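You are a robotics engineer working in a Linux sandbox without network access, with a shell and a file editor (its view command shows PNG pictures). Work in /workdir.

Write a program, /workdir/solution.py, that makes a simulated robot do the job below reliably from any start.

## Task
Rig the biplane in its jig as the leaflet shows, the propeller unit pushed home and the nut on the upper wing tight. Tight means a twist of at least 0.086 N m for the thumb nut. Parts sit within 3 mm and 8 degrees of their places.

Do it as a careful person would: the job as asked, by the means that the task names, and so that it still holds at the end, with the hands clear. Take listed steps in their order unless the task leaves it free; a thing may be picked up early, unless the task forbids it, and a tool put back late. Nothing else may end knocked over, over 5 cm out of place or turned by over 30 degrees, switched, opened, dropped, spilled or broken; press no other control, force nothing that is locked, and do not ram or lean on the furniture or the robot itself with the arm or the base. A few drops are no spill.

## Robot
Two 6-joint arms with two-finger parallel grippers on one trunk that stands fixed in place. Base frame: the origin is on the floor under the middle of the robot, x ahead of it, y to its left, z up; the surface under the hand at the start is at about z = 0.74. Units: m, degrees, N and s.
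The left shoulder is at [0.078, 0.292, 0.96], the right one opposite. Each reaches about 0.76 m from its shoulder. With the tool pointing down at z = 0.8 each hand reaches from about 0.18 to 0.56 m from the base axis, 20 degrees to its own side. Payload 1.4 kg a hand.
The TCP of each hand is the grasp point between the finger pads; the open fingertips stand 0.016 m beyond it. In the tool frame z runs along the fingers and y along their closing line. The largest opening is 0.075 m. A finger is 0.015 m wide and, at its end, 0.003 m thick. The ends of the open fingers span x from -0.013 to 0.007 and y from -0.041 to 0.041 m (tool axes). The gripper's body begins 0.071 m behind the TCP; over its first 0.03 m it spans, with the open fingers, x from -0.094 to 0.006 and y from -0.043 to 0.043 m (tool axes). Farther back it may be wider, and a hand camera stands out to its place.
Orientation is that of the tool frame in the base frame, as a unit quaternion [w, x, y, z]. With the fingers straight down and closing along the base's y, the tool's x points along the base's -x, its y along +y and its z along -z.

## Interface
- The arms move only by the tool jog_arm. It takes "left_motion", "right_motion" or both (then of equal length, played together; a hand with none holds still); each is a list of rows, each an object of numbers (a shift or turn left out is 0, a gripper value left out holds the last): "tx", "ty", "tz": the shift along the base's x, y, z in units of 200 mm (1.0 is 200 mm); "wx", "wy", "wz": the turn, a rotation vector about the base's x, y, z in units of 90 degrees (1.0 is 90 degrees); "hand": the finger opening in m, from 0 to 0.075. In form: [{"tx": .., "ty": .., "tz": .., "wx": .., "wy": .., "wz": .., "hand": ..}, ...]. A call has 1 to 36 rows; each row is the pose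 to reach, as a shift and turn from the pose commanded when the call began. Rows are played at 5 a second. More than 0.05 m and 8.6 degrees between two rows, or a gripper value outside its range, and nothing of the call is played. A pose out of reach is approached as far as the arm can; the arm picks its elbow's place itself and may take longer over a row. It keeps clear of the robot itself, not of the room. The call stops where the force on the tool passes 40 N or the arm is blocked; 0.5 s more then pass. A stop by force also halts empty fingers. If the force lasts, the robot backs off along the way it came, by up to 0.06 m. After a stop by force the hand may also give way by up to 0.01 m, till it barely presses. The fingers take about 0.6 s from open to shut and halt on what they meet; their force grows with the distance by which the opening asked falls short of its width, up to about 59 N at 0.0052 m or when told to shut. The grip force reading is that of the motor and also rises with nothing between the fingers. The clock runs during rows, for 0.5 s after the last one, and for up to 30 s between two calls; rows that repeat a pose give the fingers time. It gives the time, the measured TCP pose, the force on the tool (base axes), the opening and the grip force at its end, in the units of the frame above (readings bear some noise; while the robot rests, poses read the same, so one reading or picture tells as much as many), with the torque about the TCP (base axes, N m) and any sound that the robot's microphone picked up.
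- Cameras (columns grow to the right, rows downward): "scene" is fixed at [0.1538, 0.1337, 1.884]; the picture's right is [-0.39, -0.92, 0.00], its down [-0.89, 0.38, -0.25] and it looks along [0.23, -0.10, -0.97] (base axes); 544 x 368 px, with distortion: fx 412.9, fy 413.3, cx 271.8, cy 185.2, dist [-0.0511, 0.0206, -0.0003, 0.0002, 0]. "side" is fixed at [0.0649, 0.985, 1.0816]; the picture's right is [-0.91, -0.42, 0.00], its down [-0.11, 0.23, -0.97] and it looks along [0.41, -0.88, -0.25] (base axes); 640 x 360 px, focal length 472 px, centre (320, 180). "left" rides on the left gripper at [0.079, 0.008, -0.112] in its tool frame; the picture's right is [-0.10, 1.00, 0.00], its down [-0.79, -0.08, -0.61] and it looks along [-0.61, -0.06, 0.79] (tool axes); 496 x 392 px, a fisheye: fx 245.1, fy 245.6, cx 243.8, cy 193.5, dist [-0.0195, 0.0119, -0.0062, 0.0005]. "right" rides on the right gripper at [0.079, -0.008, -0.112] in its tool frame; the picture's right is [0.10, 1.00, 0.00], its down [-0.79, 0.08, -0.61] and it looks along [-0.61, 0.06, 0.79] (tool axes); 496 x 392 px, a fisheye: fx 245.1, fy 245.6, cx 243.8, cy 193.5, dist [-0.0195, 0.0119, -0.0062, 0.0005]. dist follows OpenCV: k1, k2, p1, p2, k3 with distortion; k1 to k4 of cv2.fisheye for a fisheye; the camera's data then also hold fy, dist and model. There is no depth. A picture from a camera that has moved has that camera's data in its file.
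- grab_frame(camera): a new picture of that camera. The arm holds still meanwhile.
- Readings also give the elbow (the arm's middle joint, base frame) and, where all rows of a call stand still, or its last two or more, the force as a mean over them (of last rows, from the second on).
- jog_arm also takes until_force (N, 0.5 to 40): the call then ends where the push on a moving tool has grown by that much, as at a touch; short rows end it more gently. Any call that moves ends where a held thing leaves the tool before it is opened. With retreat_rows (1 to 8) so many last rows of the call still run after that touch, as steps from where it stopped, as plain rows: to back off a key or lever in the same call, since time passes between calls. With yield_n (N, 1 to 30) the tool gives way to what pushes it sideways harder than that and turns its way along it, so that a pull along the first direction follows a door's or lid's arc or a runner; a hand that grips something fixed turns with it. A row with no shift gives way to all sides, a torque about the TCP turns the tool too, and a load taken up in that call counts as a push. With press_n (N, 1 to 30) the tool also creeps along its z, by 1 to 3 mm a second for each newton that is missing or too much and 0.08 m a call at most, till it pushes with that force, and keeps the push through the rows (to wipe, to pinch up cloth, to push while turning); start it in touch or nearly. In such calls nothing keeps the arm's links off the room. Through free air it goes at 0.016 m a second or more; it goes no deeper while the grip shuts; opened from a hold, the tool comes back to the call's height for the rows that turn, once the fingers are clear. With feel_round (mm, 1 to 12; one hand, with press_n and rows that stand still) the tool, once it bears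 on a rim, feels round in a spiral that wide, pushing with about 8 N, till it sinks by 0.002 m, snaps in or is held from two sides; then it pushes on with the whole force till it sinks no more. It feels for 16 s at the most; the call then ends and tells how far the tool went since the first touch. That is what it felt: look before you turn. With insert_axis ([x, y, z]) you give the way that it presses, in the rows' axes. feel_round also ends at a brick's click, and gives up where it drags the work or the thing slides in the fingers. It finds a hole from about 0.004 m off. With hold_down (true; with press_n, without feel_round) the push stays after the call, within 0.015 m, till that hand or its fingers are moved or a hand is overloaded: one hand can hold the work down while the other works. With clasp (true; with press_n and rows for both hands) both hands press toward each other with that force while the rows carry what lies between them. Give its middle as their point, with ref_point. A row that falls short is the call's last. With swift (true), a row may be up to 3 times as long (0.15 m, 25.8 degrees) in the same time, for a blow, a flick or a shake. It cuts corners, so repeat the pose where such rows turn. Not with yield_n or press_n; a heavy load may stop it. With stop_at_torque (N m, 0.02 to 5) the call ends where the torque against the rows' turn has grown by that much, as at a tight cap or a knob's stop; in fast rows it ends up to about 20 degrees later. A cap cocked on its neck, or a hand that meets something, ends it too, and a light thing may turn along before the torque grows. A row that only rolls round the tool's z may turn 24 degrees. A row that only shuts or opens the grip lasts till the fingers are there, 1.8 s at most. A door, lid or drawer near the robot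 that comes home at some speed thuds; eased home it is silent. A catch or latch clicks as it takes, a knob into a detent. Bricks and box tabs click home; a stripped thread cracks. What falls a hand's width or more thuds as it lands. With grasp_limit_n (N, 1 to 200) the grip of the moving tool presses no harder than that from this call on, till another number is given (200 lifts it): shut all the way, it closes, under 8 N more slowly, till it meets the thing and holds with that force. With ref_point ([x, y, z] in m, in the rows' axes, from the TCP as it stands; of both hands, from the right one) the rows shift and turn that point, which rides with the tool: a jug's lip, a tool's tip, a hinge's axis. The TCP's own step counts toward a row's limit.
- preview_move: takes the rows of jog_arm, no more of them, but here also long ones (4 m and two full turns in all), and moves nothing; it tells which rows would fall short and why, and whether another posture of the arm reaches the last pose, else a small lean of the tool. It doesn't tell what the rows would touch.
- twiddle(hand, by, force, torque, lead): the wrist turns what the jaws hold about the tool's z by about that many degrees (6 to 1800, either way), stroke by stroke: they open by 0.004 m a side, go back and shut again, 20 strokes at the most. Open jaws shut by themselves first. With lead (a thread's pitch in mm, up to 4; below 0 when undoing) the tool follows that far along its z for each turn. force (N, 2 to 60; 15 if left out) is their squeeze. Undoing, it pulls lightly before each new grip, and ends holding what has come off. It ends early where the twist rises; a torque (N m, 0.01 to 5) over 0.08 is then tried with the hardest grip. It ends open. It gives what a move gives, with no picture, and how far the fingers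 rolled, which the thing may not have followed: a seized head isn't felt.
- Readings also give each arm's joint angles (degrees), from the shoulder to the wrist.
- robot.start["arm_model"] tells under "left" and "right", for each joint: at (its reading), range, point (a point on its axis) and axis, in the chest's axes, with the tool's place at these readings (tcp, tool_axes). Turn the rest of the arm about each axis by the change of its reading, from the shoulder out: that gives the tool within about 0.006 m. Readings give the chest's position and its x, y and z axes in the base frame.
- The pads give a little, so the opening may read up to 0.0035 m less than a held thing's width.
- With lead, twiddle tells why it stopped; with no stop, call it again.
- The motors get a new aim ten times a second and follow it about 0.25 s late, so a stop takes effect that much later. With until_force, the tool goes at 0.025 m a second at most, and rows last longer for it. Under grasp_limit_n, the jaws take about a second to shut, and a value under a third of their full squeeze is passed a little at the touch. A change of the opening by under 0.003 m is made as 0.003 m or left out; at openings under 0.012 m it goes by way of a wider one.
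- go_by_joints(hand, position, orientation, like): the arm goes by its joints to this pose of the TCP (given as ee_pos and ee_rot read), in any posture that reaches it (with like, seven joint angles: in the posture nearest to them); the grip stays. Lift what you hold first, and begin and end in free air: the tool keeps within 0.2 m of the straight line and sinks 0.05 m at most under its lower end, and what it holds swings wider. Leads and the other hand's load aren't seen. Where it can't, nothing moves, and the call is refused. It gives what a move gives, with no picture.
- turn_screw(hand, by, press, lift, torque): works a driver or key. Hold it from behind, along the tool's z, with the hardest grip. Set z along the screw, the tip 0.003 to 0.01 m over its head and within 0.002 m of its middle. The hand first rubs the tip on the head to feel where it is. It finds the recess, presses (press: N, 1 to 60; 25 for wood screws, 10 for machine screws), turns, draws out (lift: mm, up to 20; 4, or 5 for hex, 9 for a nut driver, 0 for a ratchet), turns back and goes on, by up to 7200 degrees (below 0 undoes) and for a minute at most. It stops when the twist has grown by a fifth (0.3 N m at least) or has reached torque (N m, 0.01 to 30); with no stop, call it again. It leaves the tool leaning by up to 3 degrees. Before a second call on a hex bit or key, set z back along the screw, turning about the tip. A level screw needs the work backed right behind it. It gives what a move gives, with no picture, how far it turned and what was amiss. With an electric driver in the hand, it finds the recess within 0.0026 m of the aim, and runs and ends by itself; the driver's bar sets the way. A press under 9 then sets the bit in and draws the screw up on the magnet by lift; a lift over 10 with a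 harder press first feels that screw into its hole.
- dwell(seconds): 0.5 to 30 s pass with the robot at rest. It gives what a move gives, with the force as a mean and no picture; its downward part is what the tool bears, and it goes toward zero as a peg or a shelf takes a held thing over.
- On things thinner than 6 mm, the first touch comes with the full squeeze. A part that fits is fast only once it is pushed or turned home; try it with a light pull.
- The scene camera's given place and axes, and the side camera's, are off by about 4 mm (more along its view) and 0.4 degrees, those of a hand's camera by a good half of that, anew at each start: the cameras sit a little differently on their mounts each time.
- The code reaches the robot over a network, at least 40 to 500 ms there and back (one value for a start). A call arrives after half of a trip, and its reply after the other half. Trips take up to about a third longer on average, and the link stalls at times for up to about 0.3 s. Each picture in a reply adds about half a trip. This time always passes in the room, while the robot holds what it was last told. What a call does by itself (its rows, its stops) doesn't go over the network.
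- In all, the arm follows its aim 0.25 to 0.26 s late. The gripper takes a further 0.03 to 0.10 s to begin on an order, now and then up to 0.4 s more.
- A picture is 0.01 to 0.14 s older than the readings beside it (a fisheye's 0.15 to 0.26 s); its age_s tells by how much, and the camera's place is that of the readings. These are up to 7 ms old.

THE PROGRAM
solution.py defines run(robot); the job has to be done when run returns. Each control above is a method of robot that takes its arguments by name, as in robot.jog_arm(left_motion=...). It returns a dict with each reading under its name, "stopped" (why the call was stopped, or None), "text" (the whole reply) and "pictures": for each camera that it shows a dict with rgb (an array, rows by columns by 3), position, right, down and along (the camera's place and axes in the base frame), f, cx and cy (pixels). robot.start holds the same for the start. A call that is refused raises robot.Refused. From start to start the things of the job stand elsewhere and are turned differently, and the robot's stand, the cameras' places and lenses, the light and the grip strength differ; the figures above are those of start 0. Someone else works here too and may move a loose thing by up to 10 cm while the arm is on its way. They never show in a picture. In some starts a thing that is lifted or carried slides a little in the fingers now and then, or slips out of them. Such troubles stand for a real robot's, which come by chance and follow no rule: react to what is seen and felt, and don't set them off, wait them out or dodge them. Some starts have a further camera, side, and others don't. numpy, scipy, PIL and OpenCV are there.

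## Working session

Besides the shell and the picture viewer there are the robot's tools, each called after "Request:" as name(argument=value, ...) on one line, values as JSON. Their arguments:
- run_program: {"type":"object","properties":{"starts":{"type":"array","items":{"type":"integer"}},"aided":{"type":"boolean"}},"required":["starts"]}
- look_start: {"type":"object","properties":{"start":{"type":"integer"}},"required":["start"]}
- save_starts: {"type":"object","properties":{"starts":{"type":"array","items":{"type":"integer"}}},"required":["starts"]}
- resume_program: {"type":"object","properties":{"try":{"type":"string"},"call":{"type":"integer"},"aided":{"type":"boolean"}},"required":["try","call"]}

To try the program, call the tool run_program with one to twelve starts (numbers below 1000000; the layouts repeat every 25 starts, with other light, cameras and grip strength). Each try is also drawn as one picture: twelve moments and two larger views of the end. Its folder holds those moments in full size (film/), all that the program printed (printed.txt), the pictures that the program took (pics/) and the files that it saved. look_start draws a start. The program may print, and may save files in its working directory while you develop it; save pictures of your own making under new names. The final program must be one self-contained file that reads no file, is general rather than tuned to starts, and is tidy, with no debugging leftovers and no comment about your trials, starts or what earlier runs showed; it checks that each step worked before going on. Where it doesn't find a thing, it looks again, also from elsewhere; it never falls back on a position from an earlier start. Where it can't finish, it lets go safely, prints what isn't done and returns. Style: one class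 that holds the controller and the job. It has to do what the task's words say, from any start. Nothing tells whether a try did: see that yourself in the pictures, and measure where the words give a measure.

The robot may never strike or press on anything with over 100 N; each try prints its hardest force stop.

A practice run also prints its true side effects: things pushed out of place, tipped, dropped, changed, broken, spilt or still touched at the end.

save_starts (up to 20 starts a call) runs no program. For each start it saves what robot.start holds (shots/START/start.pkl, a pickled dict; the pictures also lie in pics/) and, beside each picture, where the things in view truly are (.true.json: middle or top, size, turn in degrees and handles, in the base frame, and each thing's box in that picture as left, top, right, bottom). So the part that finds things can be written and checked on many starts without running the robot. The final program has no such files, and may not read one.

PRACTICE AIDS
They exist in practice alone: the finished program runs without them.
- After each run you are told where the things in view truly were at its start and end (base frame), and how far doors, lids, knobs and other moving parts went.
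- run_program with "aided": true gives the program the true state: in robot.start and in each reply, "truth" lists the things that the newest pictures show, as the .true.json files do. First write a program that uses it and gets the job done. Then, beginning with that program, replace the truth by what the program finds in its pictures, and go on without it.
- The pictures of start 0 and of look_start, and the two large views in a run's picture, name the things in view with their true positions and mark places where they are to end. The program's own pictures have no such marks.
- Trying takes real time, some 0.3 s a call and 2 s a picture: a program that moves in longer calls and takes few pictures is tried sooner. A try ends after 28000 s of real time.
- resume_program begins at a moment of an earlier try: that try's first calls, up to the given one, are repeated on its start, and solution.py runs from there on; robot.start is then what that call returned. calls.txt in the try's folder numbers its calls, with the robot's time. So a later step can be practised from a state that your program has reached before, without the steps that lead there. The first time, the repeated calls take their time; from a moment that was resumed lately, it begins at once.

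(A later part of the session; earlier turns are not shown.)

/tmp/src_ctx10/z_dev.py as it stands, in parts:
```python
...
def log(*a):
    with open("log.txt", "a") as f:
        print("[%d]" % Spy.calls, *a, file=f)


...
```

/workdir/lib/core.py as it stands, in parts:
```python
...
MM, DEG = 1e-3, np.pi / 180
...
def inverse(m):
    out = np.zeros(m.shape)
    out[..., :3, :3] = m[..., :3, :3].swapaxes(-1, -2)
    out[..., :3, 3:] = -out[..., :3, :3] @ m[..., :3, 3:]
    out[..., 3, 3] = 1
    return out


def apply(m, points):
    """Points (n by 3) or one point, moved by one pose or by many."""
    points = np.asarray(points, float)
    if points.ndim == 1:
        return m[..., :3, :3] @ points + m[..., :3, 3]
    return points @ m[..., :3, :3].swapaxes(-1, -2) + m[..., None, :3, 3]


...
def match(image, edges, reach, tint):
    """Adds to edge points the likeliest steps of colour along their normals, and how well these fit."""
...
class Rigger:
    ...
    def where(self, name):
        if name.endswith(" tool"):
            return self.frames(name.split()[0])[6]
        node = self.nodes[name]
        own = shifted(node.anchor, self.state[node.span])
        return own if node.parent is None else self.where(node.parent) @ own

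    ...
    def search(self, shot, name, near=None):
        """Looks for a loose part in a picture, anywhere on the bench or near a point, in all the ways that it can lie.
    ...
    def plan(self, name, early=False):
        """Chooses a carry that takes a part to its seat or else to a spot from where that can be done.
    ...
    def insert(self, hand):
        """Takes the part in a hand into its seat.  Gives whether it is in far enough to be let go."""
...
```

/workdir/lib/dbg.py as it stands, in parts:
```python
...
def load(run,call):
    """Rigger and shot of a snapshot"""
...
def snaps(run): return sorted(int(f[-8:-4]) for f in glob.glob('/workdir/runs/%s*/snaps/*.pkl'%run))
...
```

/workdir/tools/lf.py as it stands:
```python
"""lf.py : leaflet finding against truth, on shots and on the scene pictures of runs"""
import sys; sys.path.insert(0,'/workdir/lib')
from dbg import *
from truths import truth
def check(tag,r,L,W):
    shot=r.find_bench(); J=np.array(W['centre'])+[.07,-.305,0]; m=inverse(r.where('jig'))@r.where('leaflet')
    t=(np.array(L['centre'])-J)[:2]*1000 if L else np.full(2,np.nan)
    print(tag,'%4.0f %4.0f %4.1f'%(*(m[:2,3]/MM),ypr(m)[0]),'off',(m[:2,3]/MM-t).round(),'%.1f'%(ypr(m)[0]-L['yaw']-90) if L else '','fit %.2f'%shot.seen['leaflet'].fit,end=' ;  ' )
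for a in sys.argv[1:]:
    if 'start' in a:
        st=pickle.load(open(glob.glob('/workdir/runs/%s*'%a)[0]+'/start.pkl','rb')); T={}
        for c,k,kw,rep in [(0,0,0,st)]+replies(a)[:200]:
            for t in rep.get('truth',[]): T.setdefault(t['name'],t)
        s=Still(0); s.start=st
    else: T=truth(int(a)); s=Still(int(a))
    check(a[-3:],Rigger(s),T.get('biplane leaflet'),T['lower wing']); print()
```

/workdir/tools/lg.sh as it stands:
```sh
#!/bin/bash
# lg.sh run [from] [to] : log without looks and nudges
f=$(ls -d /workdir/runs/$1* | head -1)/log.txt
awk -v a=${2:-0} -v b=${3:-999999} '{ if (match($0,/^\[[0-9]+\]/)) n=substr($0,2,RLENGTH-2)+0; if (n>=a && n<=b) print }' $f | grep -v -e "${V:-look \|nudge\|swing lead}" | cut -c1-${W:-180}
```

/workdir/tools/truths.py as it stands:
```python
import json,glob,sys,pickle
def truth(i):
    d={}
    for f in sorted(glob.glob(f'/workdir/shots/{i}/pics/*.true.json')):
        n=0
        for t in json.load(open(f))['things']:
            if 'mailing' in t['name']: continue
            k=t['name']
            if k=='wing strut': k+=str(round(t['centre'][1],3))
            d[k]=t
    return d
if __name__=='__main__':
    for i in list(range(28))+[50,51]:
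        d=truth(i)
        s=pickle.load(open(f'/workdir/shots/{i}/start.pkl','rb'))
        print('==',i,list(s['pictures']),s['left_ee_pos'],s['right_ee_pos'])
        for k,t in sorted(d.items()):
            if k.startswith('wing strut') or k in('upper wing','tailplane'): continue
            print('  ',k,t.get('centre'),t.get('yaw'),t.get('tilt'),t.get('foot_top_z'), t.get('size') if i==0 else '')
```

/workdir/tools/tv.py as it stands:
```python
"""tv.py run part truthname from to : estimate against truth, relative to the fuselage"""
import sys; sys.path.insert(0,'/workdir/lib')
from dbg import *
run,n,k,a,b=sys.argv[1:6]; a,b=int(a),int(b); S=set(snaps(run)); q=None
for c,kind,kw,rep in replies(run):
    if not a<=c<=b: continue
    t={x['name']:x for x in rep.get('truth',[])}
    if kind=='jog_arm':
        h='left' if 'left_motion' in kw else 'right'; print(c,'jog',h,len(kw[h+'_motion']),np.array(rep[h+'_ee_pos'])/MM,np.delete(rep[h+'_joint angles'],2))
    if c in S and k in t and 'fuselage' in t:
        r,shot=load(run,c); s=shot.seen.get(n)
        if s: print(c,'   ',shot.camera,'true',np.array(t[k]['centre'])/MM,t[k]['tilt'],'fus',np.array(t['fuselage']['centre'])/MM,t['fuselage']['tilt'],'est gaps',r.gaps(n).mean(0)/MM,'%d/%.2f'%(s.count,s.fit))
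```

View /workdir/v/a.png

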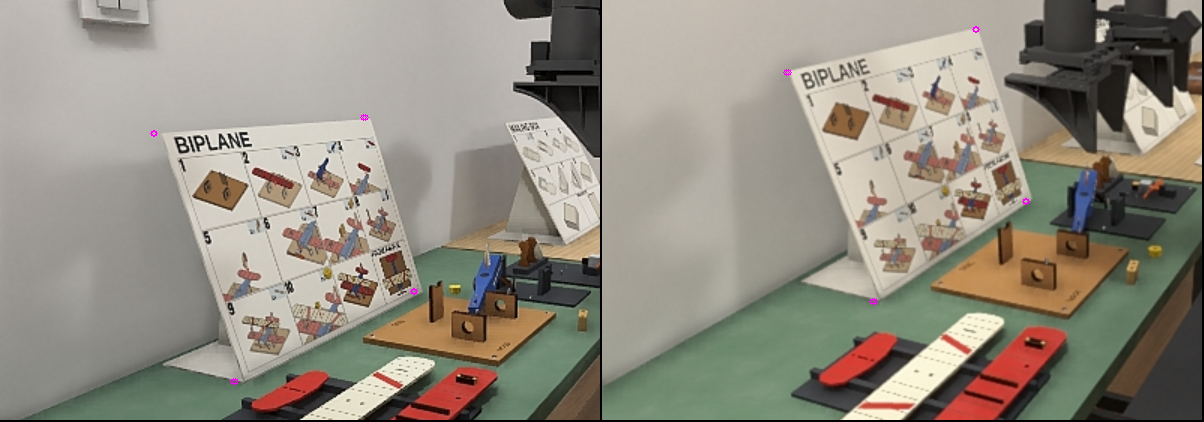

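```bash
cd /workdir; export OMP_NUM_THREADS=1 OPENBLAS_NUM_THREADS=1; W=135 tools/lg.sh 042_start107 225 335 | grep -v "settle\|reseat" | head -50; python3 tools/tv.py 042_start107 fuselage fuselage 255 320 | grep true | awk '{print $1,$2,$4,$5,$6,$7,$8}' | uniq -f2 | head
```

```text
[225]     miss 1.04 gaps [ 1.56  1.16 12.82  1.67  1.12 11.84] rot [-0.16  0.65 -0.04] doubt 0.29
[228]     miss 0.66 gaps [ 1.96  1.3  12.79  2.05  1.51 12.  ] rot [-0.13  0.52  0.13] doubt 0.29
[231]     miss 0.55 gaps [ 2.23  1.73 12.81  2.31  1.21 12.1 ] rot [-0.14  0.48 -0.36] doubt 0.28
[234]     miss 0.42 gaps [ 2.38  1.32 12.87  2.46  1.33 12.21] rot [-0.1   0.44 -0.01] doubt 0.28
[238]     miss 0.36 gaps [ 1.96  1.13 11.07  2.08  1.17 10.03] rot [-0.2   0.69  0.  ] doubt 0.28
[246]     swung gaps [-0.62 -0.54  2.73 -0.37 -0.44  0.24] rot [-0.83  1.65 -0.02] doubt 0.28
[246] MARK entered fuselage clock 495.1 cpu 71 14:43:44
[249]     lowered gaps [ 0.31 -0.05 -0.02  0.34 -0.07 -0.28] rot [-0.02  0.18 -0.02] doubt 0.28
[249] MARK inserted fuselage clock 498.4 cpu 72 14:43:52
[253]     confirm fuselage gaps [ 0.27  0.15 -0.18  0.29 -0.15 -0.35] rot [-0.01  0.11 -0.2 ] doubt 0.35
[253] MARK fitted fuselage clock 503.4 cpu 72 14:44:00
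[256] inspect tailplane True [ 91.92 304.98  14.54  -0.03   0.02   0.03] doubt 0.4
[256] plan tailplane left  6.1 lean 55 57 at [  0.   -15.85   3.3 ] 2.6s
[267] take tailplane True width 36.9 force 28.4 off plan [ 0.01 -0.94  0.98 -0.12 -0.    0.  ]
[273] guard 1127 [0.91 0.93 0.93] [1.19 1.39 1.18]
[282] guarding at [-44.32   0.26  28.  ] lean [-3.07  0.18  0.  ] [-0.46 -0.64  0.41 -0.35  0.21  0.14]
[282] MARK ready tailplane clock 573.8 cpu 83 14:45:35
[284]     miss 2.83 gaps [ 0.55 -3.57 20.97  0.53 -3.68 21.74] rot [-1.87 -1.69 -0.27] doubt 0.74
[287]     miss 0.87 gaps [ 3.22 -2.02 18.75  3.21 -1.82 19.37] rot [-2.09 -1.37  0.4 ] doubt 0.68
[293]     miss 0.24 gaps [ 0.51 -0.53  9.29  0.51 -0.33  9.46] rot [-1.43 -0.39  0.43] doubt 0.64
[297]     swung gaps [-0.52  0.25  1.9  -0.52  0.46  1.78] rot [-1.1   0.25  0.46] doubt 0.65
[297] MARK entered tailplane clock 587.2 cpu 86 14:46:04
[300]     lowered gaps [-0.1   0.35  2.17 -0.1   0.58  2.09] rot [-1.19  0.16  0.5 ] doubt 0.66
[304] refit tailplane 0.31 -> 0.43 [-0.02 -0.58  0.8   2.76 -0.15 -0.12]
[304]     shaken gaps [ 0.68  0.15 -0.08  0.68  0.2  -0.15] rot [1.18 0.15 0.09] doubt 1.33
[307] refit tailplane 0.27 -> 0.43 [ 0.42  0.85  1.88 -1.52  0.41 -0.06]
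[307]     lowered gaps [1.67 1.39 4.4  1.67 1.4  4.2 ] rot [-3.05  0.43  0.04] doubt 4.44
[310] refit fuselage 0.35 -> 0.59 [-0.14 -0.57  2.32 -1.24  1.58  0.59]
[311] refit tailplane 0.29 -> 0.47 [-0.82 -1.63 -0.15  1.45 -2.5   4.22]
[311]     shaken gaps [ 0.17 -1.68  1.77  0.09  0.16  2.69] rot [-1.38 -2.08  4.04] doubt 6.04
[314]     lowered gaps [ 1.28 -1.32  2.11  1.25 -0.59  3.15] rot [ 1.11 -2.26  1.64] doubt 6.02
[317]     lowered gaps [ 0.75 -1.22  1.9   0.72 -0.52  2.91] rot [ 2.18 -2.2   1.59] doubt 6.02
[319] TROUBLE the tailplane didn't go in
[319] MARK trouble clock 628.1 cpu 91 14:47:17
[328]     confirm fuselage gaps [-0.19  1.26  2.91  0.03 -0.09  0.58] rot [-4.03  1.58 -1.32] doubt 0.35
[330] search fuselage right True [ -0.92  -4.12  67.48  -3.97  -2.36 -89.24]
[330] inspect fuselage True [ -1.22  -4.6   68.54  -3.89  -2.32 -89.71] doubt 0.5
[330]     DISPLACED fuselage gaps [-1.64 -7.98 23.29 -1.24 -3.73 16.84] rot [-89.54   1.17  -4.81] doubt 0.56
[330]     confirm lower wing gaps [0.1  0.06 0.53 0.25 0.06 0.17] rot [-0.19  0.01 -0.08] doubt 0.27
[332] search fuselage right True [ -1.81  -3.5   68.6   -3.99  -2.46 -89.8 ]
[332] inspect fuselage True [ -1.82  -3.46  68.63  -4.    -2.45 -89.79] doubt 0.6
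[332] plan fuselage NONE
[335] inspect fuselage True [ -1.21  -4.13  67.94  -3.96  -2.5  -89.8 ] doubt 0.3
[335] plan fuselage NONE
[335] set_aside tailplane
256 left [454. -85. 802.] 0 fus
296 left [453. -85. 802.] 0 fus
306 left [454. -85. 803.] 1 fus
313 left [454. -84. 804.] 6 fus
```

```bash
cd /workdir; W=135 tools/lg.sh 042_start103 262 350 | grep -v "settle\|reseat" | head -42; echo; W=135 tools/lg.sh 042_start124 262 362 | grep -v "settle\|reseat" | head -42
```

```text
[262]     miss 0.29 gaps [ 1.44 -0.1   8.78  1.44  0.18  9.  ] rot [-0.83 -0.5   0.61] doubt 0.38
[268]     swung gaps [-0.4   0.26  2.25 -0.4   0.52  2.04] rot [-0.75  0.44  0.59] doubt 0.37
[272]     shaken gaps [ 0.02  1.06 -1.3   0.02  1.39 -1.57] rot [-0.8   0.59  0.73] doubt 0.35
[272] MARK entered tailplane clock 523.9 cpu 75 14:44:27
[272] MARK inserted tailplane clock 523.9 cpu 75 14:44:27
[277]     confirm tailplane gaps [-0.18  0.83 -0.74 -0.19  1.04 -1.02] rot [-0.    0.63  0.44] doubt 0.58
[277] MARK fitted tailplane clock 530.9 cpu 76 14:44:36
[282] inspect fin True [  71.6  -401.17    4.92   -0.45    2.62   -0.18] doubt 0.5
[282] plan fin right  3.9 lean 56 59 at [-3.  0. 44.] 2.0s
[295] take fin True width 1.9 force 29.2 off plan [ 1.08 -0.24  0.73  0.4   0.27  0.44]
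[301] guard 0 [] []
[301] MARK ready fin clock 588.2 cpu 82 14:45:47
[303]     miss 4.71 gaps [-2.93  3.27 24.11 -2.93  3.26 24.14] rot [ 0.04 -0.13 -0.08] doubt 0.52
[307]     miss 4.46 gaps [-3.93  1.83 13.77 -3.93  1.82 13.71] rot [-0.85  0.28 -0.03] doubt 0.51
[310]     miss 0.66 gaps [ 0.29  1.12 17.85  0.29  1.01 18.08] rot [-1.09 -1.08 -0.49] doubt 0.50
[313]     miss 0.89 gaps [ 1.13  0.51 18.48  1.12  0.23 18.77] rot [-0.78 -1.4  -1.32] doubt 0.50
[316]     miss 0.58 gaps [ 1.11  0.88 18.29  1.1   0.63 18.58] rot [-0.82 -1.38 -1.21] doubt 0.50
[319]     miss 1.08 gaps [ 1.9   2.07 19.8   1.89  1.84 20.14] rot [-0.61 -1.59 -1.11] doubt 0.50
[323]     miss 2.42 gaps [ 1.61  1.67 11.21  1.6   1.43 11.5 ] rot [-1.   -1.36 -1.16] doubt 0.50
[326]     miss 0.32 gaps [ 0.07  0.27 14.46  0.07  0.26 14.53] rot [ 0.16 -0.31 -0.05] doubt 0.48
[331]     swung gaps [ 2.07  2.03 15.91  2.06  2.04 16.06] rot [ 0.47 -0.72  0.03] doubt 0.50
[335]     shaken gaps [ 0.86 -0.65  7.51  0.86 -0.59  7.51] rot [-0.23 -0.03  0.25] doubt 0.50
[335] MARK entered fin clock 623.1 cpu 89 14:47:01
[338] refit fuselage 0.29 -> 0.40 [-1.02 -2.16  1.76  0.36  1.38  1.26]
[338] refit tailplane 0.17 -> 0.60 [ 2.43  0.87 -1.66 -2.01  5.67 -0.43]
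[338]     lowered gaps [ 5.03  1.58  9.22  4.99  1.38 10.16] rot [ 0.42 -4.48 -0.97] doubt 1.82
[341]     lowered gaps [ 3.2   2.51 11.2   3.12  2.06 12.51] rot [ 0.64 -6.3  -2.12] doubt 1.09
[343] refit fuselage 0.22 -> 0.53 [ 0.25 -0.06  5.35 -0.49  2.9   0.27]
[344]     lowered gaps [ 2.32  1.78 11.62  2.16  1.25 13.56] rot [ 0.98 -9.31 -2.45] doubt 0.94
[347]     lowered gaps [ 2.28  1.54 11.44  2.11  1.   13.37] rot [ 0.94 -9.25 -2.53] doubt 0.70
[348] TROUBLE the fin didn't go in
[348] MARK trouble clock 640.3 cpu 93 14:47:34

[264]     miss 6.46 gaps [ 8.26 -1.29 11.37  8.25 -1.29 11.98] rot [-0.66 -1.33 -0.01] doubt 0.38
[268]     miss 7.77 gaps [ 7.91 -1.19  4.92  7.91 -1.18  5.27] rot [-0.54 -0.77  0.02] doubt 0.37
[271]     miss 4.93 gaps [ 4.69 -0.56  3.44  4.69 -0.79  3.65] rot [-0.49 -0.45 -0.51] doubt 0.35
[274]     miss 1.93 gaps [1.96 1.39 7.37 1.96 1.3  7.43] rot [-0.1  -0.12 -0.2 ] doubt 0.35
[277]     miss 0.44 gaps [ 1.24 -0.44  8.36  1.24 -0.74  8.35] rot [-0.76  0.02 -0.66] doubt 0.34
[282]     swung gaps [ 0.55 -0.38  2.09  0.55 -0.58  1.82] rot [-0.58  0.6  -0.42] doubt 0.34
[282] MARK entered tailplane clock 614.2 cpu 76 14:45:05
[285]     lowered gaps [-0.03  0.78 -0.69 -0.03  0.68 -0.66] rot [-0.11 -0.06 -0.2 ] doubt 0.34
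[285] MARK inserted tailplane clock 618.5 cpu 77 14:45:14
[290]     confirm tailplane gaps [-0.08  0.48 -0.68 -0.08  0.39 -0.49] rot [ 0.01 -0.41 -0.19] doubt 0.68
[290] MARK fitted tailplane clock 626.9 cpu 77 14:45:24
[296] inspect fin True [  71.77 -400.77    4.96   -0.06    2.64   -0.02] doubt 0.5
[296] plan fin right  1.9 lean 56 59 at [-2.41  0.   38.46] 2.5s
[309] take fin True width 2.2 force 31.4 off plan [-0.39 -0.45 -0.31  0.14  0.49 -0.08]
[317] guard 0 [] []
[317] MARK ready fin clock 703.0 cpu 85 14:46:49
[319]     miss 3.82 gaps [-2.01  2.79 25.71 -2.01  2.91 25.58] rot [0.11 0.61 0.58] doubt 0.63
[325]     miss 3.97 gaps [-3.41  1.   15.62 -3.41  1.16 15.37] rot [-0.69  1.23  0.79] doubt 0.59
[328]     miss 1.91 gaps [ 1.93  3.39 21.36  1.93  3.33 21.4 ] rot [ 0.34 -0.19 -0.32] doubt 0.58
[332]     miss 1.68 gaps [ 1.33  2.75 18.29  1.33  2.65 18.27] rot [ 0.2   0.1  -0.46] doubt 0.56
[335]     miss 0.65 gaps [ 1.16  1.6  18.12  1.16  1.57 18.09] rot [-0.51  0.15 -0.16] doubt 0.54
[338]     miss 0.62 gaps [ 0.17  0.37 16.09  0.17  0.34 16.01] rot [-0.91  0.38 -0.14] doubt 0.53
[341]     miss 0.30 gaps [ 0.49  0.8  16.43  0.49  0.62 16.36] rot [-0.21  0.31 -0.85] doubt 0.53
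[346]     swung gaps [-0.57 -0.19  9.52 -0.57 -0.39  9.35] rot [-0.66  0.8  -0.95] doubt 0.52
[346] MARK entered fin clock 734.6 cpu 90 14:47:44
[348] refit fuselage 0.28 -> 0.67 [-0.58  0.29  4.61 -0.2   3.16 -0.31]
[349]     lowered gaps [-0.28  1.5   9.11 -0.31  1.47  9.9 ] rot [-0.04 -3.78 -0.12] doubt 0.79
[352]     lowered gaps [ 0.68  2.04  9.19  0.65  2.05 10.  ] rot [ 0.28 -3.88  0.06] doubt 0.64
[355]     lowered gaps [ 0.63  2.11  9.23  0.6   2.12 10.05] rot [ 0.33 -3.89  0.07] doubt 0.59
[358]     lowered gaps [1.13 2.44 8.93 1.11 2.49 9.6 ] rot [-1.04 -3.18  0.23] doubt 1.46
[359] TROUBLE the fin didn't go in
[359] MARK trouble clock 755.6 cpu 93 14:48:23
```

```bash
cd /workdir; export OMP_NUM_THREADS=1 OPENBLAS_NUM_THREADS=1; cat > /tmp/g.py <<'E'
import sys,re; sys.path.insert(0,'/workdir/lib')
from dbg import *
for s in (102,103,104,105,106,107,111,114,116,122,123,124):
    run='042_start%d'%s; S=snaps(run); L=open(glob.glob('/workdir/runs/%s*'%run)[0]+'/log.txt').read()
    for m in re.finditer(r'\[(\d+)\] plan tailplane (\w+) (spot)? ?([\d.]+).*?\[(\d+)\] take tailplane (\w+) width ([\d.]+)',L,re.S):
        if m[3]: continue
        c=int(m[5]); h=m[2]; k=[x for x in S if x<c][-1]; r,_=load(run,k)
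        T=inverse(r.where('tailplane'))@r.where(h+' tool'); tips=[apply(T,np.array([[x,y,16] for x in (-6,7)])*MM)/MM for y in (-19,19)]
        tips.sort(key=lambda t:t[0,0]); J=r.where('jig')[:3,3]
        print(s,c,h[0],m[4],m[6][0],m[7],'J',J[:2].round(2),'dir',T[:3,2].round(2),'lead tip yz',tips[0][:,1:].round().ravel(),'trail',tips[1][:,1:].round().ravel(),'q',(r.arms[h].q/DEG).round())
E
python3 /tmp/g.py
```

```text
102 478 r 2.9 F 53.8 J [ 0.47 -0.07] dir [ 0.02  0.76 -0.65] lead tip yz [-17.   4. -26.  -6.] trail [-18.   5. -26.  -5.] q [ 51.  61. -19.   6.  30. -29.]
103 211 l 3.4 T 35.5 J [0.47 0.12] dir [ 0.08 -0.31 -0.95] lead tip yz [30. -8. 18. -4.] trail [30. -5. 18. -1.] q [ 37.  46.   6.  48. -18. -49.]
104 204 l 5.7 T 37.0 J [ 0.42 -0.08] dir [-0.02 -0.73 -0.69] lead tip yz [ 9.  4. 18. -5.] trail [ 9.  3. 17. -6.] q [  5.  54. -10.  51. -47.  96.]
105 202 l 4.9 T 37.0 J [0.44 0.11] dir [ 0.01 -0.17 -0.99] lead tip yz [13. -0. 26. -3.] trail [13. -0. 26. -2.] q [ 16.  53. -15.  52.  -9. 105.]
106 220 r 3.7 F 54.0 J [0.47 0.02] dir [ 0.05  0.79 -0.61] lead tip yz [-20.   2. -28.  -9.] trail [-20.   4. -28.  -6.] q [ 59.  76. -46.   9.  19. -20.]
107 267 l 6.1 T 36.9 J [ 0.41 -0.08] dir [-0.   -0.82 -0.57] lead tip yz [-24.   7. -17.  -4.] trail [-24.   6. -17.  -4.] q [  2.  59. -15.  53. -55. 100.]
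107 450 r 3.6 T 35.7 J [ 0.41 -0.08] dir [-0.02  0.5  -0.87] lead tip yz [-17.   0. -28.  -6.] trail [-17.  -0. -28.  -7.] q [ 57.  66. -37.  35.  18. -26.]
111 203 l 4.9 T 36.7 J [0.42 0.02] dir [-0.01 -0.61 -0.79] lead tip yz [12.  2. 22. -6.] trail [12.  2. 22. -6.] q [ 13.  61. -27.  69. -35. 105.]
114 202 r 3.4 T 35.3 J [ 0.48 -0.03] dir [ 0.08  0.7  -0.7 ] lead tip yz [-18.  -1. -27. -11.] trail [-18.   2. -27.  -7.] q [ 55.  70. -38.  20.  24. -27.]
116 204 r 5.4 T 34.2 J [ 0.51 -0.04] dir [ 0.1   0.83 -0.55] lead tip yz [-20.   1. -28. -10.] trail [-20.   7. -28.  -3.] q [ 54.  66. -22. -13.  20. -28.]
122 225 r 3.0 F 53.6 J [ 0.46 -0.04] dir [ 0.04  0.71 -0.71] lead tip yz [-15.   4. -24.  -5.] trail [-15.   6. -24.  -3.] q [ 56.  71. -41.  17.  21. -24.]
122 238 l 4.1 F 52.9 J [ 0.46 -0.04] dir [ 0.09 -0.6  -0.8 ] lead tip yz [ 32. -10.  21.  -2.] trail [32. -6. 21.  2.] q [ 22.  47.   9.  47. -23. -56.]
122 274 r 3.5 F 53.3 J [ 0.46 -0.04] dir [-0.01  0.79 -0.61] lead tip yz [-14.   7. -21.  -4.] trail [-13.   6. -21.  -4.] q [ 53.  71. -39.  13.  35. -29.]
122 311 r 2.6 F 53.6 J [ 0.46 -0.04] dir [ 0.01  0.73 -0.69] lead tip yz [-15.   4. -24.  -5.] trail [-15.   5. -24.  -5.] q [ 55.  71. -40.  16.  25. -24.]
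122 361 r 4.0 F 53.6 J [ 0.46 -0.04] dir [ 0.01  0.8  -0.61] lead tip yz [-16.   4. -24.  -7.] trail [-16.   4. -24.  -6.] q [ 53.  68. -30.   5.  32. -26.]
122 406 r 1.9 T 35.6 J [ 0.46 -0.04] dir [ 0.06  0.74 -0.67] lead tip yz [ 38.  -1.  30. -10.] trail [38.  2. 29. -7.] q [ 59.  74. -45.  13.  18. -20.]
122 769 l 1.9 F 53.6 J [ 0.46 -0.04] dir [ 0.01 -0.85 -0.53] lead tip yz [31.  9. 38. -2.] trail [31. 10. 38. -1.] q [-18.  69. -46.  40. -56.  55.]
122 783 l 2.0 T 34.9 J [ 0.46 -0.04] dir [ 0.04 -0.83 -0.56] lead tip yz [ 19.  -2.  26. -12.] trail [ 20.   1.  27. -10.] q [-20.  68. -43.  36. -49.  55.]
122 967 l 3.3 T 35.6 J [ 0.46 -0.04] dir [ 0.08 -0.76 -0.65] lead tip yz [18.  1. 27. -9.] trail [18.  5. 27. -5.] q [ 16.  32.  37.  27. -47. 102.]
123 226 r 1.6 T 35.8 J [ 0.46 -0.08] dir [ 0.07  0.52 -0.85] lead tip yz [-18.  -5. -29. -11.] trail [-18.  -2. -29.  -8.] q [ 57.  68. -40.  32.  15. -32.]
124 220 l 2.4 T 35.7 J [0.46 0.11] dir [ 0.08 -0.06 -0.99] lead tip yz [30. -6. 17. -5.] trail [30. -3. 17. -2.] q [ 31.  35.  22.  30.  -3. -58.]
```

```bash
cd /workdir; cat > tools/ins.py <<'E'
"""ins.py runprefix [part] : one line for each insertion"""
import sys,re,glob
for d in sorted(glob.glob('/workdir/runs/%s*'%sys.argv[1])):
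    L=open(d+'/log.txt').read().split('\n'); cur=None; plan={}; guard=''
    for l in L:
        m=re.match(r'\[(\d+)\] *(.*)',l)
        if not m: continue
        c,t=int(m[1]),m[2]
        if t.startswith('plan ') and 'lean' in t: p=re.match(r'plan (.*) (left|right) .*lean (\d+) (\d+)',t); plan[p[1]]=p[2][0]+p[4]
        if t.startswith('guarding'): guard='G'
        if t.startswith('MARK ready'): cur=re.match(r'MARK ready (.*) clock',t)[1]; c0=c; o=[]; n=0; g=guard; guard=''
        if not cur: continue
        h=re.search(r'gaps \[(.*?)\].*doubt (.*)',t)
        if h:
            v=list(map(float,h[1].split())); k=0 if cur=='propeller' else 2; z=sum(v[k::3])/len(v[k::3])*(-1 if k==0 else 1)
            if t.startswith('miss'): n+=1; dd=float(h[2])
            elif t.split()[0] in('swung','shaken','lowered') or t.startswith('confirm '+cur):
                if n: o.append('%dm(%.1f)'%(n,dd)); n=0
                o.append(dict(swung='w',shaken='S',lowered='l',confirm='=')[t.split()[0]]+'%.1f'%z)
        if t.startswith(('MARK fitted','TROUBLE')):
            if n: o.append('%dm(%.1f)'%(n,dd))
            if len(sys.argv)<3 or any(a in cur for a in sys.argv[2:]): print('%-11s'%cur,d[-3:],c0,plan.get(cur,''),g,' '.join(o),'' if 'fitted' in t else '!!'+t[8:40])
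            cur=None
E
python3 tools/ins.py 042 | sort -s -k1,1 | cut -c1-150
```

```text
fin         103 301 r59  8m(0.5) w16.0 S7.5 l9.7 l11.9 l12.6 l12.4 !!the fin didn't go in
fin         103 369 r59 G 9m(0.5) w7.4 l-0.7 =-0.7 
fin         104 344 r18 G 7m(0.6) w9.5 l-1.4 =-0.6 
fin         105 293 r49 G 2m(0.9) w8.8 l-1.6 S-0.9 l-0.5 =-1.2 
fin         107 524 r21 G 8m(0.5) w10.5 S-0.5 =-0.6 
fin         111 274 r29 G 5m(0.7) w13.0 S6.3 l-0.7 =-0.3 
fin         114 283 r38 G 4m(0.9) w9.7 l-0.5 =-0.4 
fin         122 477 r32 G 5m(0.6) w9.4 l0.6 =-0.0 
fin         123 309 r27 G 7m(0.5) w8.4 l-0.0 =-1.0 
fin         124 317 r59  7m(0.5) w9.4 l9.5 l9.6 l9.6 l9.3 !!the fin didn't go in
fin         124 384 r59 G 8m(0.5) w6.3 l-0.7 =-0.9 
fuselage    102 406 r10  3m(0.3) w3.2 S0.4 =0.0 
fuselage    103 142 r29  6m(0.4) w0.2 =-0.0 
fuselage    103 676 r27  5m(0.5) w1.9 l0.2 =-0.0 
fuselage    104 146 r16  8m(0.3) w1.4 l-0.0 =-0.0 
fuselage    105 138 r18  9m(0.3) w2.6 l2.7 S0.0 l0.4 =0.0 
fuselage    106 131 r11  8m(0.3) w3.1 S-0.1 =-0.3 
fuselage    107 213 r2  8m(0.3) w1.5 l-0.2 =-0.3 
fuselage    107 394 r22  5m(0.3) w0.8 l0.1 =0.1 
fuselage    111 148 r4  8m(0.3) w3.3 S1.1 l0.2 =-0.1 
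fuselage    114 135 r3  4m(0.4) w0.4 =-0.1 
fuselage    116 107 r7  5m(0.4) w3.3 S0.2 =0.2 
fuselage    122 115 r1  15m(0.4) w6.4 S-0.0 =0.7 
fuselage    122 725 l12  5m(0.6) w2.7 l0.1 =0.0 
fuselage    122 916 l26  5m(0.4) w3.1 S0.5 =0.1 
fuselage    123 147 r13  6m(0.4) w3.3 S0.3 =-0.2 
fuselage    124 157 l30  4m(0.4) w2.7 l-0.1 =0.1 
left strut  103 864 r68  27m(1.3) w9.4 S12.5 !!the left strut didn't go in
left strut  103 1078 r68  33m(1.4) w9.1 S12.8 30m(0.5) w7.2 l1.6 S1.7 l4.1 S0.0 l-0.9 l1.1 =0.1 
left strut  104 616 r8  10m(0.9) w10.2 S1.1 l-0.1 =-0.3 
left strut  107 717 r5  10m(0.8) w7.9 l6.1 l5.9 l5.6 l4.3 =-0.1 
left strut  114 540 r24  6m(1.4) w7.3 l0.1 =-0.2 
left strut  123 524 r15  6m(1.4) w9.0 l-0.1 =-0.1 
left strut  124 622 r69  8m(0.5) w7.2 l0.3 =0.3 
lower wing  102 124 l10  53m(0.3) w6.5 S2.7 l1.1 S3.0 l2.1 S3.9 l0.4 =0.8 
lower wing  103 91 l9  3m(0.3) w5.6 l1.4 S0.4 l0.4 =0.5 
lower wing  103 1033 l2  8m(0.4) w2.8 l0.5 =0.6 
lower wing  104 88 l6  7m(0.3) w5.8 l-0.1 =0.0 
lower wing  105 78 l23  5m(0.3) w6.1 S2.3 l0.6 =0.4 
lower wing  106 83 l9  4m(0.3) w3.7 l0.5 =0.0 
lower wing  107 146 r17  7m(0.2) w3.9 l0.4 =0.2 
lower wing  111 88 l15  6m(0.3) w1.6 l0.5 =0.1 
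lower wing  114 76 l20  6m(0.3) w5.6 l0.2 =0.1 
lower wing  116 57 l20  3m(0.4) w6.2 S-0.2 =0.1 
lower wing  122 58 l11  6m(0.3) w4.9 l0.2 =0.1 
lower wing  123 78 l7  11m(0.3) w5.7 l0.5 =0.0 
lower wing  124 90 l1  7m(0.4) w4.7 l4.0 S0.7 l0.5 =0.4 
nut         103 1486 l3  5m(0.5) w1.4 l-0.4 =-0.3 
nut         104 824 l10  15m(0.4) w-0.3 =-0.4 
nut         107 1032 r77  9m(0.5) w2.4 S2.3 7m(0.5) w2.3 S1.0 l1.1 S1.1 l1.0 S0.8 l0.8 =-0.5 
nut         114 780 r82  7m(0.6) w0.1 =0.2 
nut         123 712 r2  28m(0.7) w0.6 =-0.4 
nut         124 834 r32  5m(0.4) w-0.4 =-0.5 
propeller   103 438 r21  4m(0.3) w13.3 S13.2 12m(0.3) w11.3 l4.9 S4.8 l5.0 S4.9 l5.0 S4.8 l5.3 =5.5 !!the propeller isn't home
propeller   103 606 l16  1m(0.6) !!the propeller didn't go in
propeller   103 712 l16  3m(0.4) w12.6 S5.2 l0.7 =1.3 
propeller   104 413 r24  6m(0.4) w11.2 l1.8 =2.8 
propeller   105 342 r20  5m(0.3) w11.5 l4.7 S4.9 l4.9 S5.0 l5.2 S5.1 l5.1 =6.4 !!the propeller isn't home
propeller   105 425 r24  1m(0.7) !!the propeller didn't go in
propeller   107 587 r22  3m(0.3) w13.1 S13.2 4m(0.3) w11.3 l2.7 =3.2 
propeller   111 334 r20  5m(0.3) w13.0 S13.3 3m(0.3) w13.8 S5.0 l3.2 =4.2 
propeller   114 334 r25  4m(0.4) w12.6 S4.7 l2.0 =4.0 
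propeller   122 540 r25  2m(0.4) w10.8 l4.5 S4.6 l4.7 S4.6 l4.6 S4.5 l4.6 =5.3 !!the propeller isn't home
propeller   122 612 r25   !!the propeller didn't go in
propeller   123 370 r17  3m(0.4) w11.6 l3.9 S4.2 l4.2 S4.4 l4.5 S4.5 l4.4 =4.4 
propeller   124 453 r20  10m(0.5) w11.6 l2.7 =3.4 
pylon       103 809 l2  5m(0.5) w30.6 l-0.1 =-0.4 
pylon       104 559 r48  6m(0.3) w32.0 l0.0 =-0.0 
pylon       107 668 r18  4m(0.3) w31.7 l0.6 =0.1 
pylon       111 438 r37  22m(0.9) w32.0 l-2.6 S-14.1 l-6.3 l-5.5 l-8.7 !!the pylon didn't go in
pylon       114 421 r38  27m(0.3) w32.8 l0.1 =0.0 
pylon       123 449 r39  9m(0.3) w29.9 l1.1 S0.4 l0.3 =0.1 
pylon       124 565 l16  6m(0.3) w31.7 l0.4 =0.1 
right strut 103 1352 r19 G 5m(0.9) w9.0 S2.0 l0.3 =0.2 
right strut 104 704 r0 G 4m(1.0) w8.9 l0.5 =0.4 
right strut 107 810 r9 G 13m(0.5) w10.7 S10.9 3m(0.5) w10.2 S10.4 4m(0.5) w9.9 S9.9 4m(0.5) w9.3 S4.2 l2.0 S0.2 l0.5 =-0.2 
right strut 114 605 r12 G 14m(0.8) w9.6 S2.4 8m(0.9) w10.0 S6.2 l0.5 =-0.5 
right strut 123 596 r5 G 3m(0.6) w9.3 S5.2 l-0.3 =-0.5 
right strut 124 700 r12 G 14m(0.6) w9.6 S5.3 l0.2 =-1.3 
tailplane   103 225 l18 G 4m(0.3) w3.2 S3.6 3m(0.4) w2.1 S-1.4 =-0.9 
tailplane   104 219 l48 G 5m(0.4) w11.0 S4.8 3m(0.3) w2.3 S4.8 10m(0.3) w3.0 S0.2 =-0.7 
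tailplane   105 216 l10 G 8m(0.4) w1.1 l1.1 S-2.0 l-1.0 =-0.5 
tailplane   107 282 l57 G 3m(0.6) w1.8 l2.1 S-0.1 l4.3 S2.2 l2.6 l2.4 !!the tailplane didn't go in
tailplane   107 464 r29 G 5m(0.4) w-0.4 =-0.6 
tailplane   111 217 l38 G 5m(0.3) w0.5 =-0.3 
tailplane   114 215 r46 G 7m(0.6) w0.7 =-0.4 
tailplane   116 219 r57 G 5m(4.0) !!the tailplane slipped out of the
tailplane   122 419 r49 G 4m(0.4) w2.1 S-0.8 =-0.3 
tailplane   122 789 l57  8m(0.7) w3.1 S4.7 8m(0.8) w2.4 S1.5 !!the tailplane didn't go in
tailplane   122 973 l49  6m(0.3) w2.5 S2.8 5m(0.4) w1.8 l-1.2 =-0.4 
tailplane   123 240 r32 G 7m(0.4) w1.4 l-0.6 =-0.6 
tailplane   124 240 l6 G 10m(0.3) w2.0 l-0.7 =-0.6 
upper wing  103 1416 l2  10m(0.4) w9.7 l0.2 =0.2 
upper wing  104 760 l3  6m(0.5) w3.8 l0.1 =-0.1 
upper wing  107 974 l20  5m(0.5) w8.7 l0.3 =0.2 
upper wing  114 730 l10  5m(0.5) w8.8 l0.7 =0.5 
upper wing  123 655 l18  5m(0.4) w5.1 l-0.0 =0.1 
upper wing  124 789 l3  3m(0.5) w10.4 l0.3 =0.2 
```

```bash
cd /workdir; W=150 tools/lg.sh 042_start102 25 122 | grep -v "reseat" | head -42; W=120 tools/lg.sh 042_start102 124 300 | grep -v "reseat" | sed -n '1,22p'
```

```text
[25] search fuselage right True [ -21.75 -250.68   28.81  177.02   11.67   -4.11]
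[25] inspect fuselage True [ -21.51 -250.51   28.46  176.94   11.88   -4.5 ] doubt 0.7
[25] plan fuselage right spot 2.7 lean 13 12 at [15.16  0.   21.08] 4.8s
[30] settle right True [ 0.14  0.54 -0.16 -0.62  0.26 -0.09] in 2
[33] settle right True [ 0.07 -0.37 -0.25 -0.1   0.02 -0.17] in 2
[37] take fuselage True width 25.4 force 27.6 off plan [-0.24 -0.95 -0.26  0.55 -0.96  0.53]
[41] settle right True [ 1.3  -0.44 -0.08  0.13 -0.3   0.17] in 2
[44] put_down fuselage True [ -96.05 -269.37   29.51  104.49   12.     -4.06]
[47] search fuselage right True [ -95.66 -269.26   29.3   104.5    12.36   -4.49]
[47] inspect fuselage True [ -95.63 -269.26   29.27  104.51   12.37   -4.49] doubt 0.6
[47] plan fuselage right  0.4 lean 7 6 at [-8.87  0.   16.48] 0.8s
[50] search propeller right True [   2.   -367.21   15.47   -1.79    0.63    0.43]
[50] inspect propeller True [   1.9  -367.37   14.95   -1.9     0.94    0.72] doubt 0.8
[50] plan propeller right  2.0 lean 15 17 at [-9.6   0.    4.04] 2.9s
[52] search pylon right True [ 244.21 -143.08    6.27  146.6    -0.03   89.93]
[56] search pylon right True [210.23 -27.41   6.36  48.59   0.08  90.  ]
[58] search pylon right False
[58] inspect pylon False
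[61] search pylon scene True [228.42 -49.2    0.34 -97.82   0.01   0.02]
[64] search pylon right True [ 230.07  -48.1     0.57 -100.81    1.39    0.18]
[64] inspect pylon True [ 229.91  -47.51    0.63 -101.21    2.85   -0.21] doubt 1.5
[64] plan pylon right spot 5.8 lean 45 45 at [ 0.    0.89 14.54] 4.7s
[73] settle right False [ 11.73   6.89 -38.21   0.76  -3.29   2.06] in 6
[75] STOP jog_arm stopped in row 9 (right hand): the force on the tool passed its limit at 40 N (the readings are from after the stop); the commanded 
[81] settle right False [ 24.2    4.4  -37.78  -1.1   -7.58   0.32] in 7
[82] refit pylon 0.29 -> 0.43 [-0.13 -0.46 -0.46 -1.34 -0.89 -2.34]
[85] take pylon False width 49.4 force 0.0 off plan [ 44.17 -11.7  -52.79  -4.76  -8.49 -13.99]
[89] search pylon right True [233.45   9.19   0.33 103.67  -0.21   0.1 ]
[91] search pylon right True [217.31  54.78   1.36  77.53   2.75   8.24]
[96] inspect pylon True [217.28  54.77   1.38  77.52   2.75   8.23] doubt 3.0
[96] plan pylon NONE
[98] search nut right True [-100.36  -72.73    0.22 -158.91    0.03    0.04]
[98] inspect nut True [-100.3   -72.74    0.26 -158.91    0.1     0.23] doubt 1.4
[98] plan nut right  1.2 lean 8 8 at [ 0.    0.   10.58] 1.6s
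[102] inspect lower wing True [-70.46 305.06  14.92   0.06   0.05  -0.01] doubt 0.4
[102] plan lower wing left  0.9 lean 10 10 at [ 0.   83.69  2.  ] 0.7s
[107] settle left True [-0.4   0.12 -0.29 -0.12 -0.2   0.26] in 1
[111] settle left True [-0.02  0.67 -0.24  0.77 -0.05  1.27] in 3
[115] take lower wing True width 51.4 force 28.3 off plan [-0.61  1.75  0.21  1.04 -0.06  1.66]
[124] MARK ready lower wing clock 352.6 cpu 54 14:39:10
[126]     miss 2.00 gaps [ 1.5  -1.19 23.32  2.71 -1.21 22.2 ] rot [-0.59 -0.23 -0.63] doubt 0.54
[131]     miss 1.00 gaps [ 1.52 -1.25 14.06  2.79 -1.26 13.41] rot [-0.34  0.27 -0.66] doubt 0.36
[134]     miss 0.76 gaps [ 0.62 -0.88 14.23  1.04 -0.88 13.61] rot [-0.32  0.71 -0.22] doubt 0.32
[137]     miss 1.31 gaps [ 3.29 -2.17 16.72  2.78 -2.18 15.62] rot [-0.57  0.45  0.26] doubt 0.38
[141]     miss 4.80 gaps [ 5.6  -3.66 13.97  5.06 -3.67 12.72] rot [-0.65  0.32  0.28] doubt 0.31
[146]     miss 2.19 gaps [ 3.58 -2.89 18.37  4.73 -2.9  17.5 ] rot [-0.45  0.37 -0.6 ] doubt 0.31
[150]     miss 4.55 gaps [ 5.49 -4.1  18.25  6.78 -4.11 17.03] rot [-0.64  0.19 -0.68] doubt 0.38
[154]     miss 5.29 gaps [ 5.25 -3.77 14.06  6.56 -3.79 13.23] rot [-0.43  0.42 -0.69] doubt 0.30
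[157]     miss 1.26 gaps [ 3.3  -1.84 18.42  3.9  -1.84 18.65] rot [ 0.12  1.13 -0.31] doubt 0.29
[161]     miss 9.33 gaps [10.47 -7.02 20.8  11.1  -7.03 19.54] rot [-0.66  0.16 -0.33] doubt 0.38
[168]     miss 16.46 gaps [ 15.92 -10.63  18.82  16.49 -10.65  16.71] rot [-1.1  -0.36 -0.29] doubt 0.40
[172]     miss 20.28 gaps [ 18.01 -12.02  14.06  18.53 -12.05  11.96] rot [-1.1  -0.4  -0.27] doubt 0.41
[175] refit lower wing 0.31 -> 0.40 [-1.71  0.99 -0.08 -0.49  0.51 -0.94]
[175]     miss 10.88 gaps [ 7.55 -6.87 10.29 10.13 -6.93  7.85] rot [-1.25  1.8  -1.36] doubt 0.89
[178] refit lower wing 0.27 -> 0.43 [ 1.68 -0.59  0.18 -0.25 -0.66  1.07]
[178]     miss 7.90 gaps [ 6.51 -5.39  9.82  5.93 -5.4   8.15] rot [-0.88  2.54  0.28] doubt 0.87
[181]     miss 5.12 gaps [ 3.87 -3.29  9.09  4.51 -3.3   8.17] rot [-0.47  2.77 -0.34] doubt 0.37
[184]     miss 3.89 gaps [2.14 3.42 8.23 1.46 3.42 8.44] rot [0.11 0.42 0.35] doubt 0.33
[187]     miss 2.19 gaps [0.28 2.07 8.41 0.05 2.07 8.49] rot [0.04 0.38 0.12] doubt 0.30
[190]     miss 1.63 gaps [ 1.37  1.05 10.16  1.17  1.05  9.83] rot [-0.17  0.13  0.1 ] doubt 0.29
[193] refit lower wing 0.31 -> 0.39 [-0.82 -0.88 -0.18  0.11 -0.02 -0.18]
```

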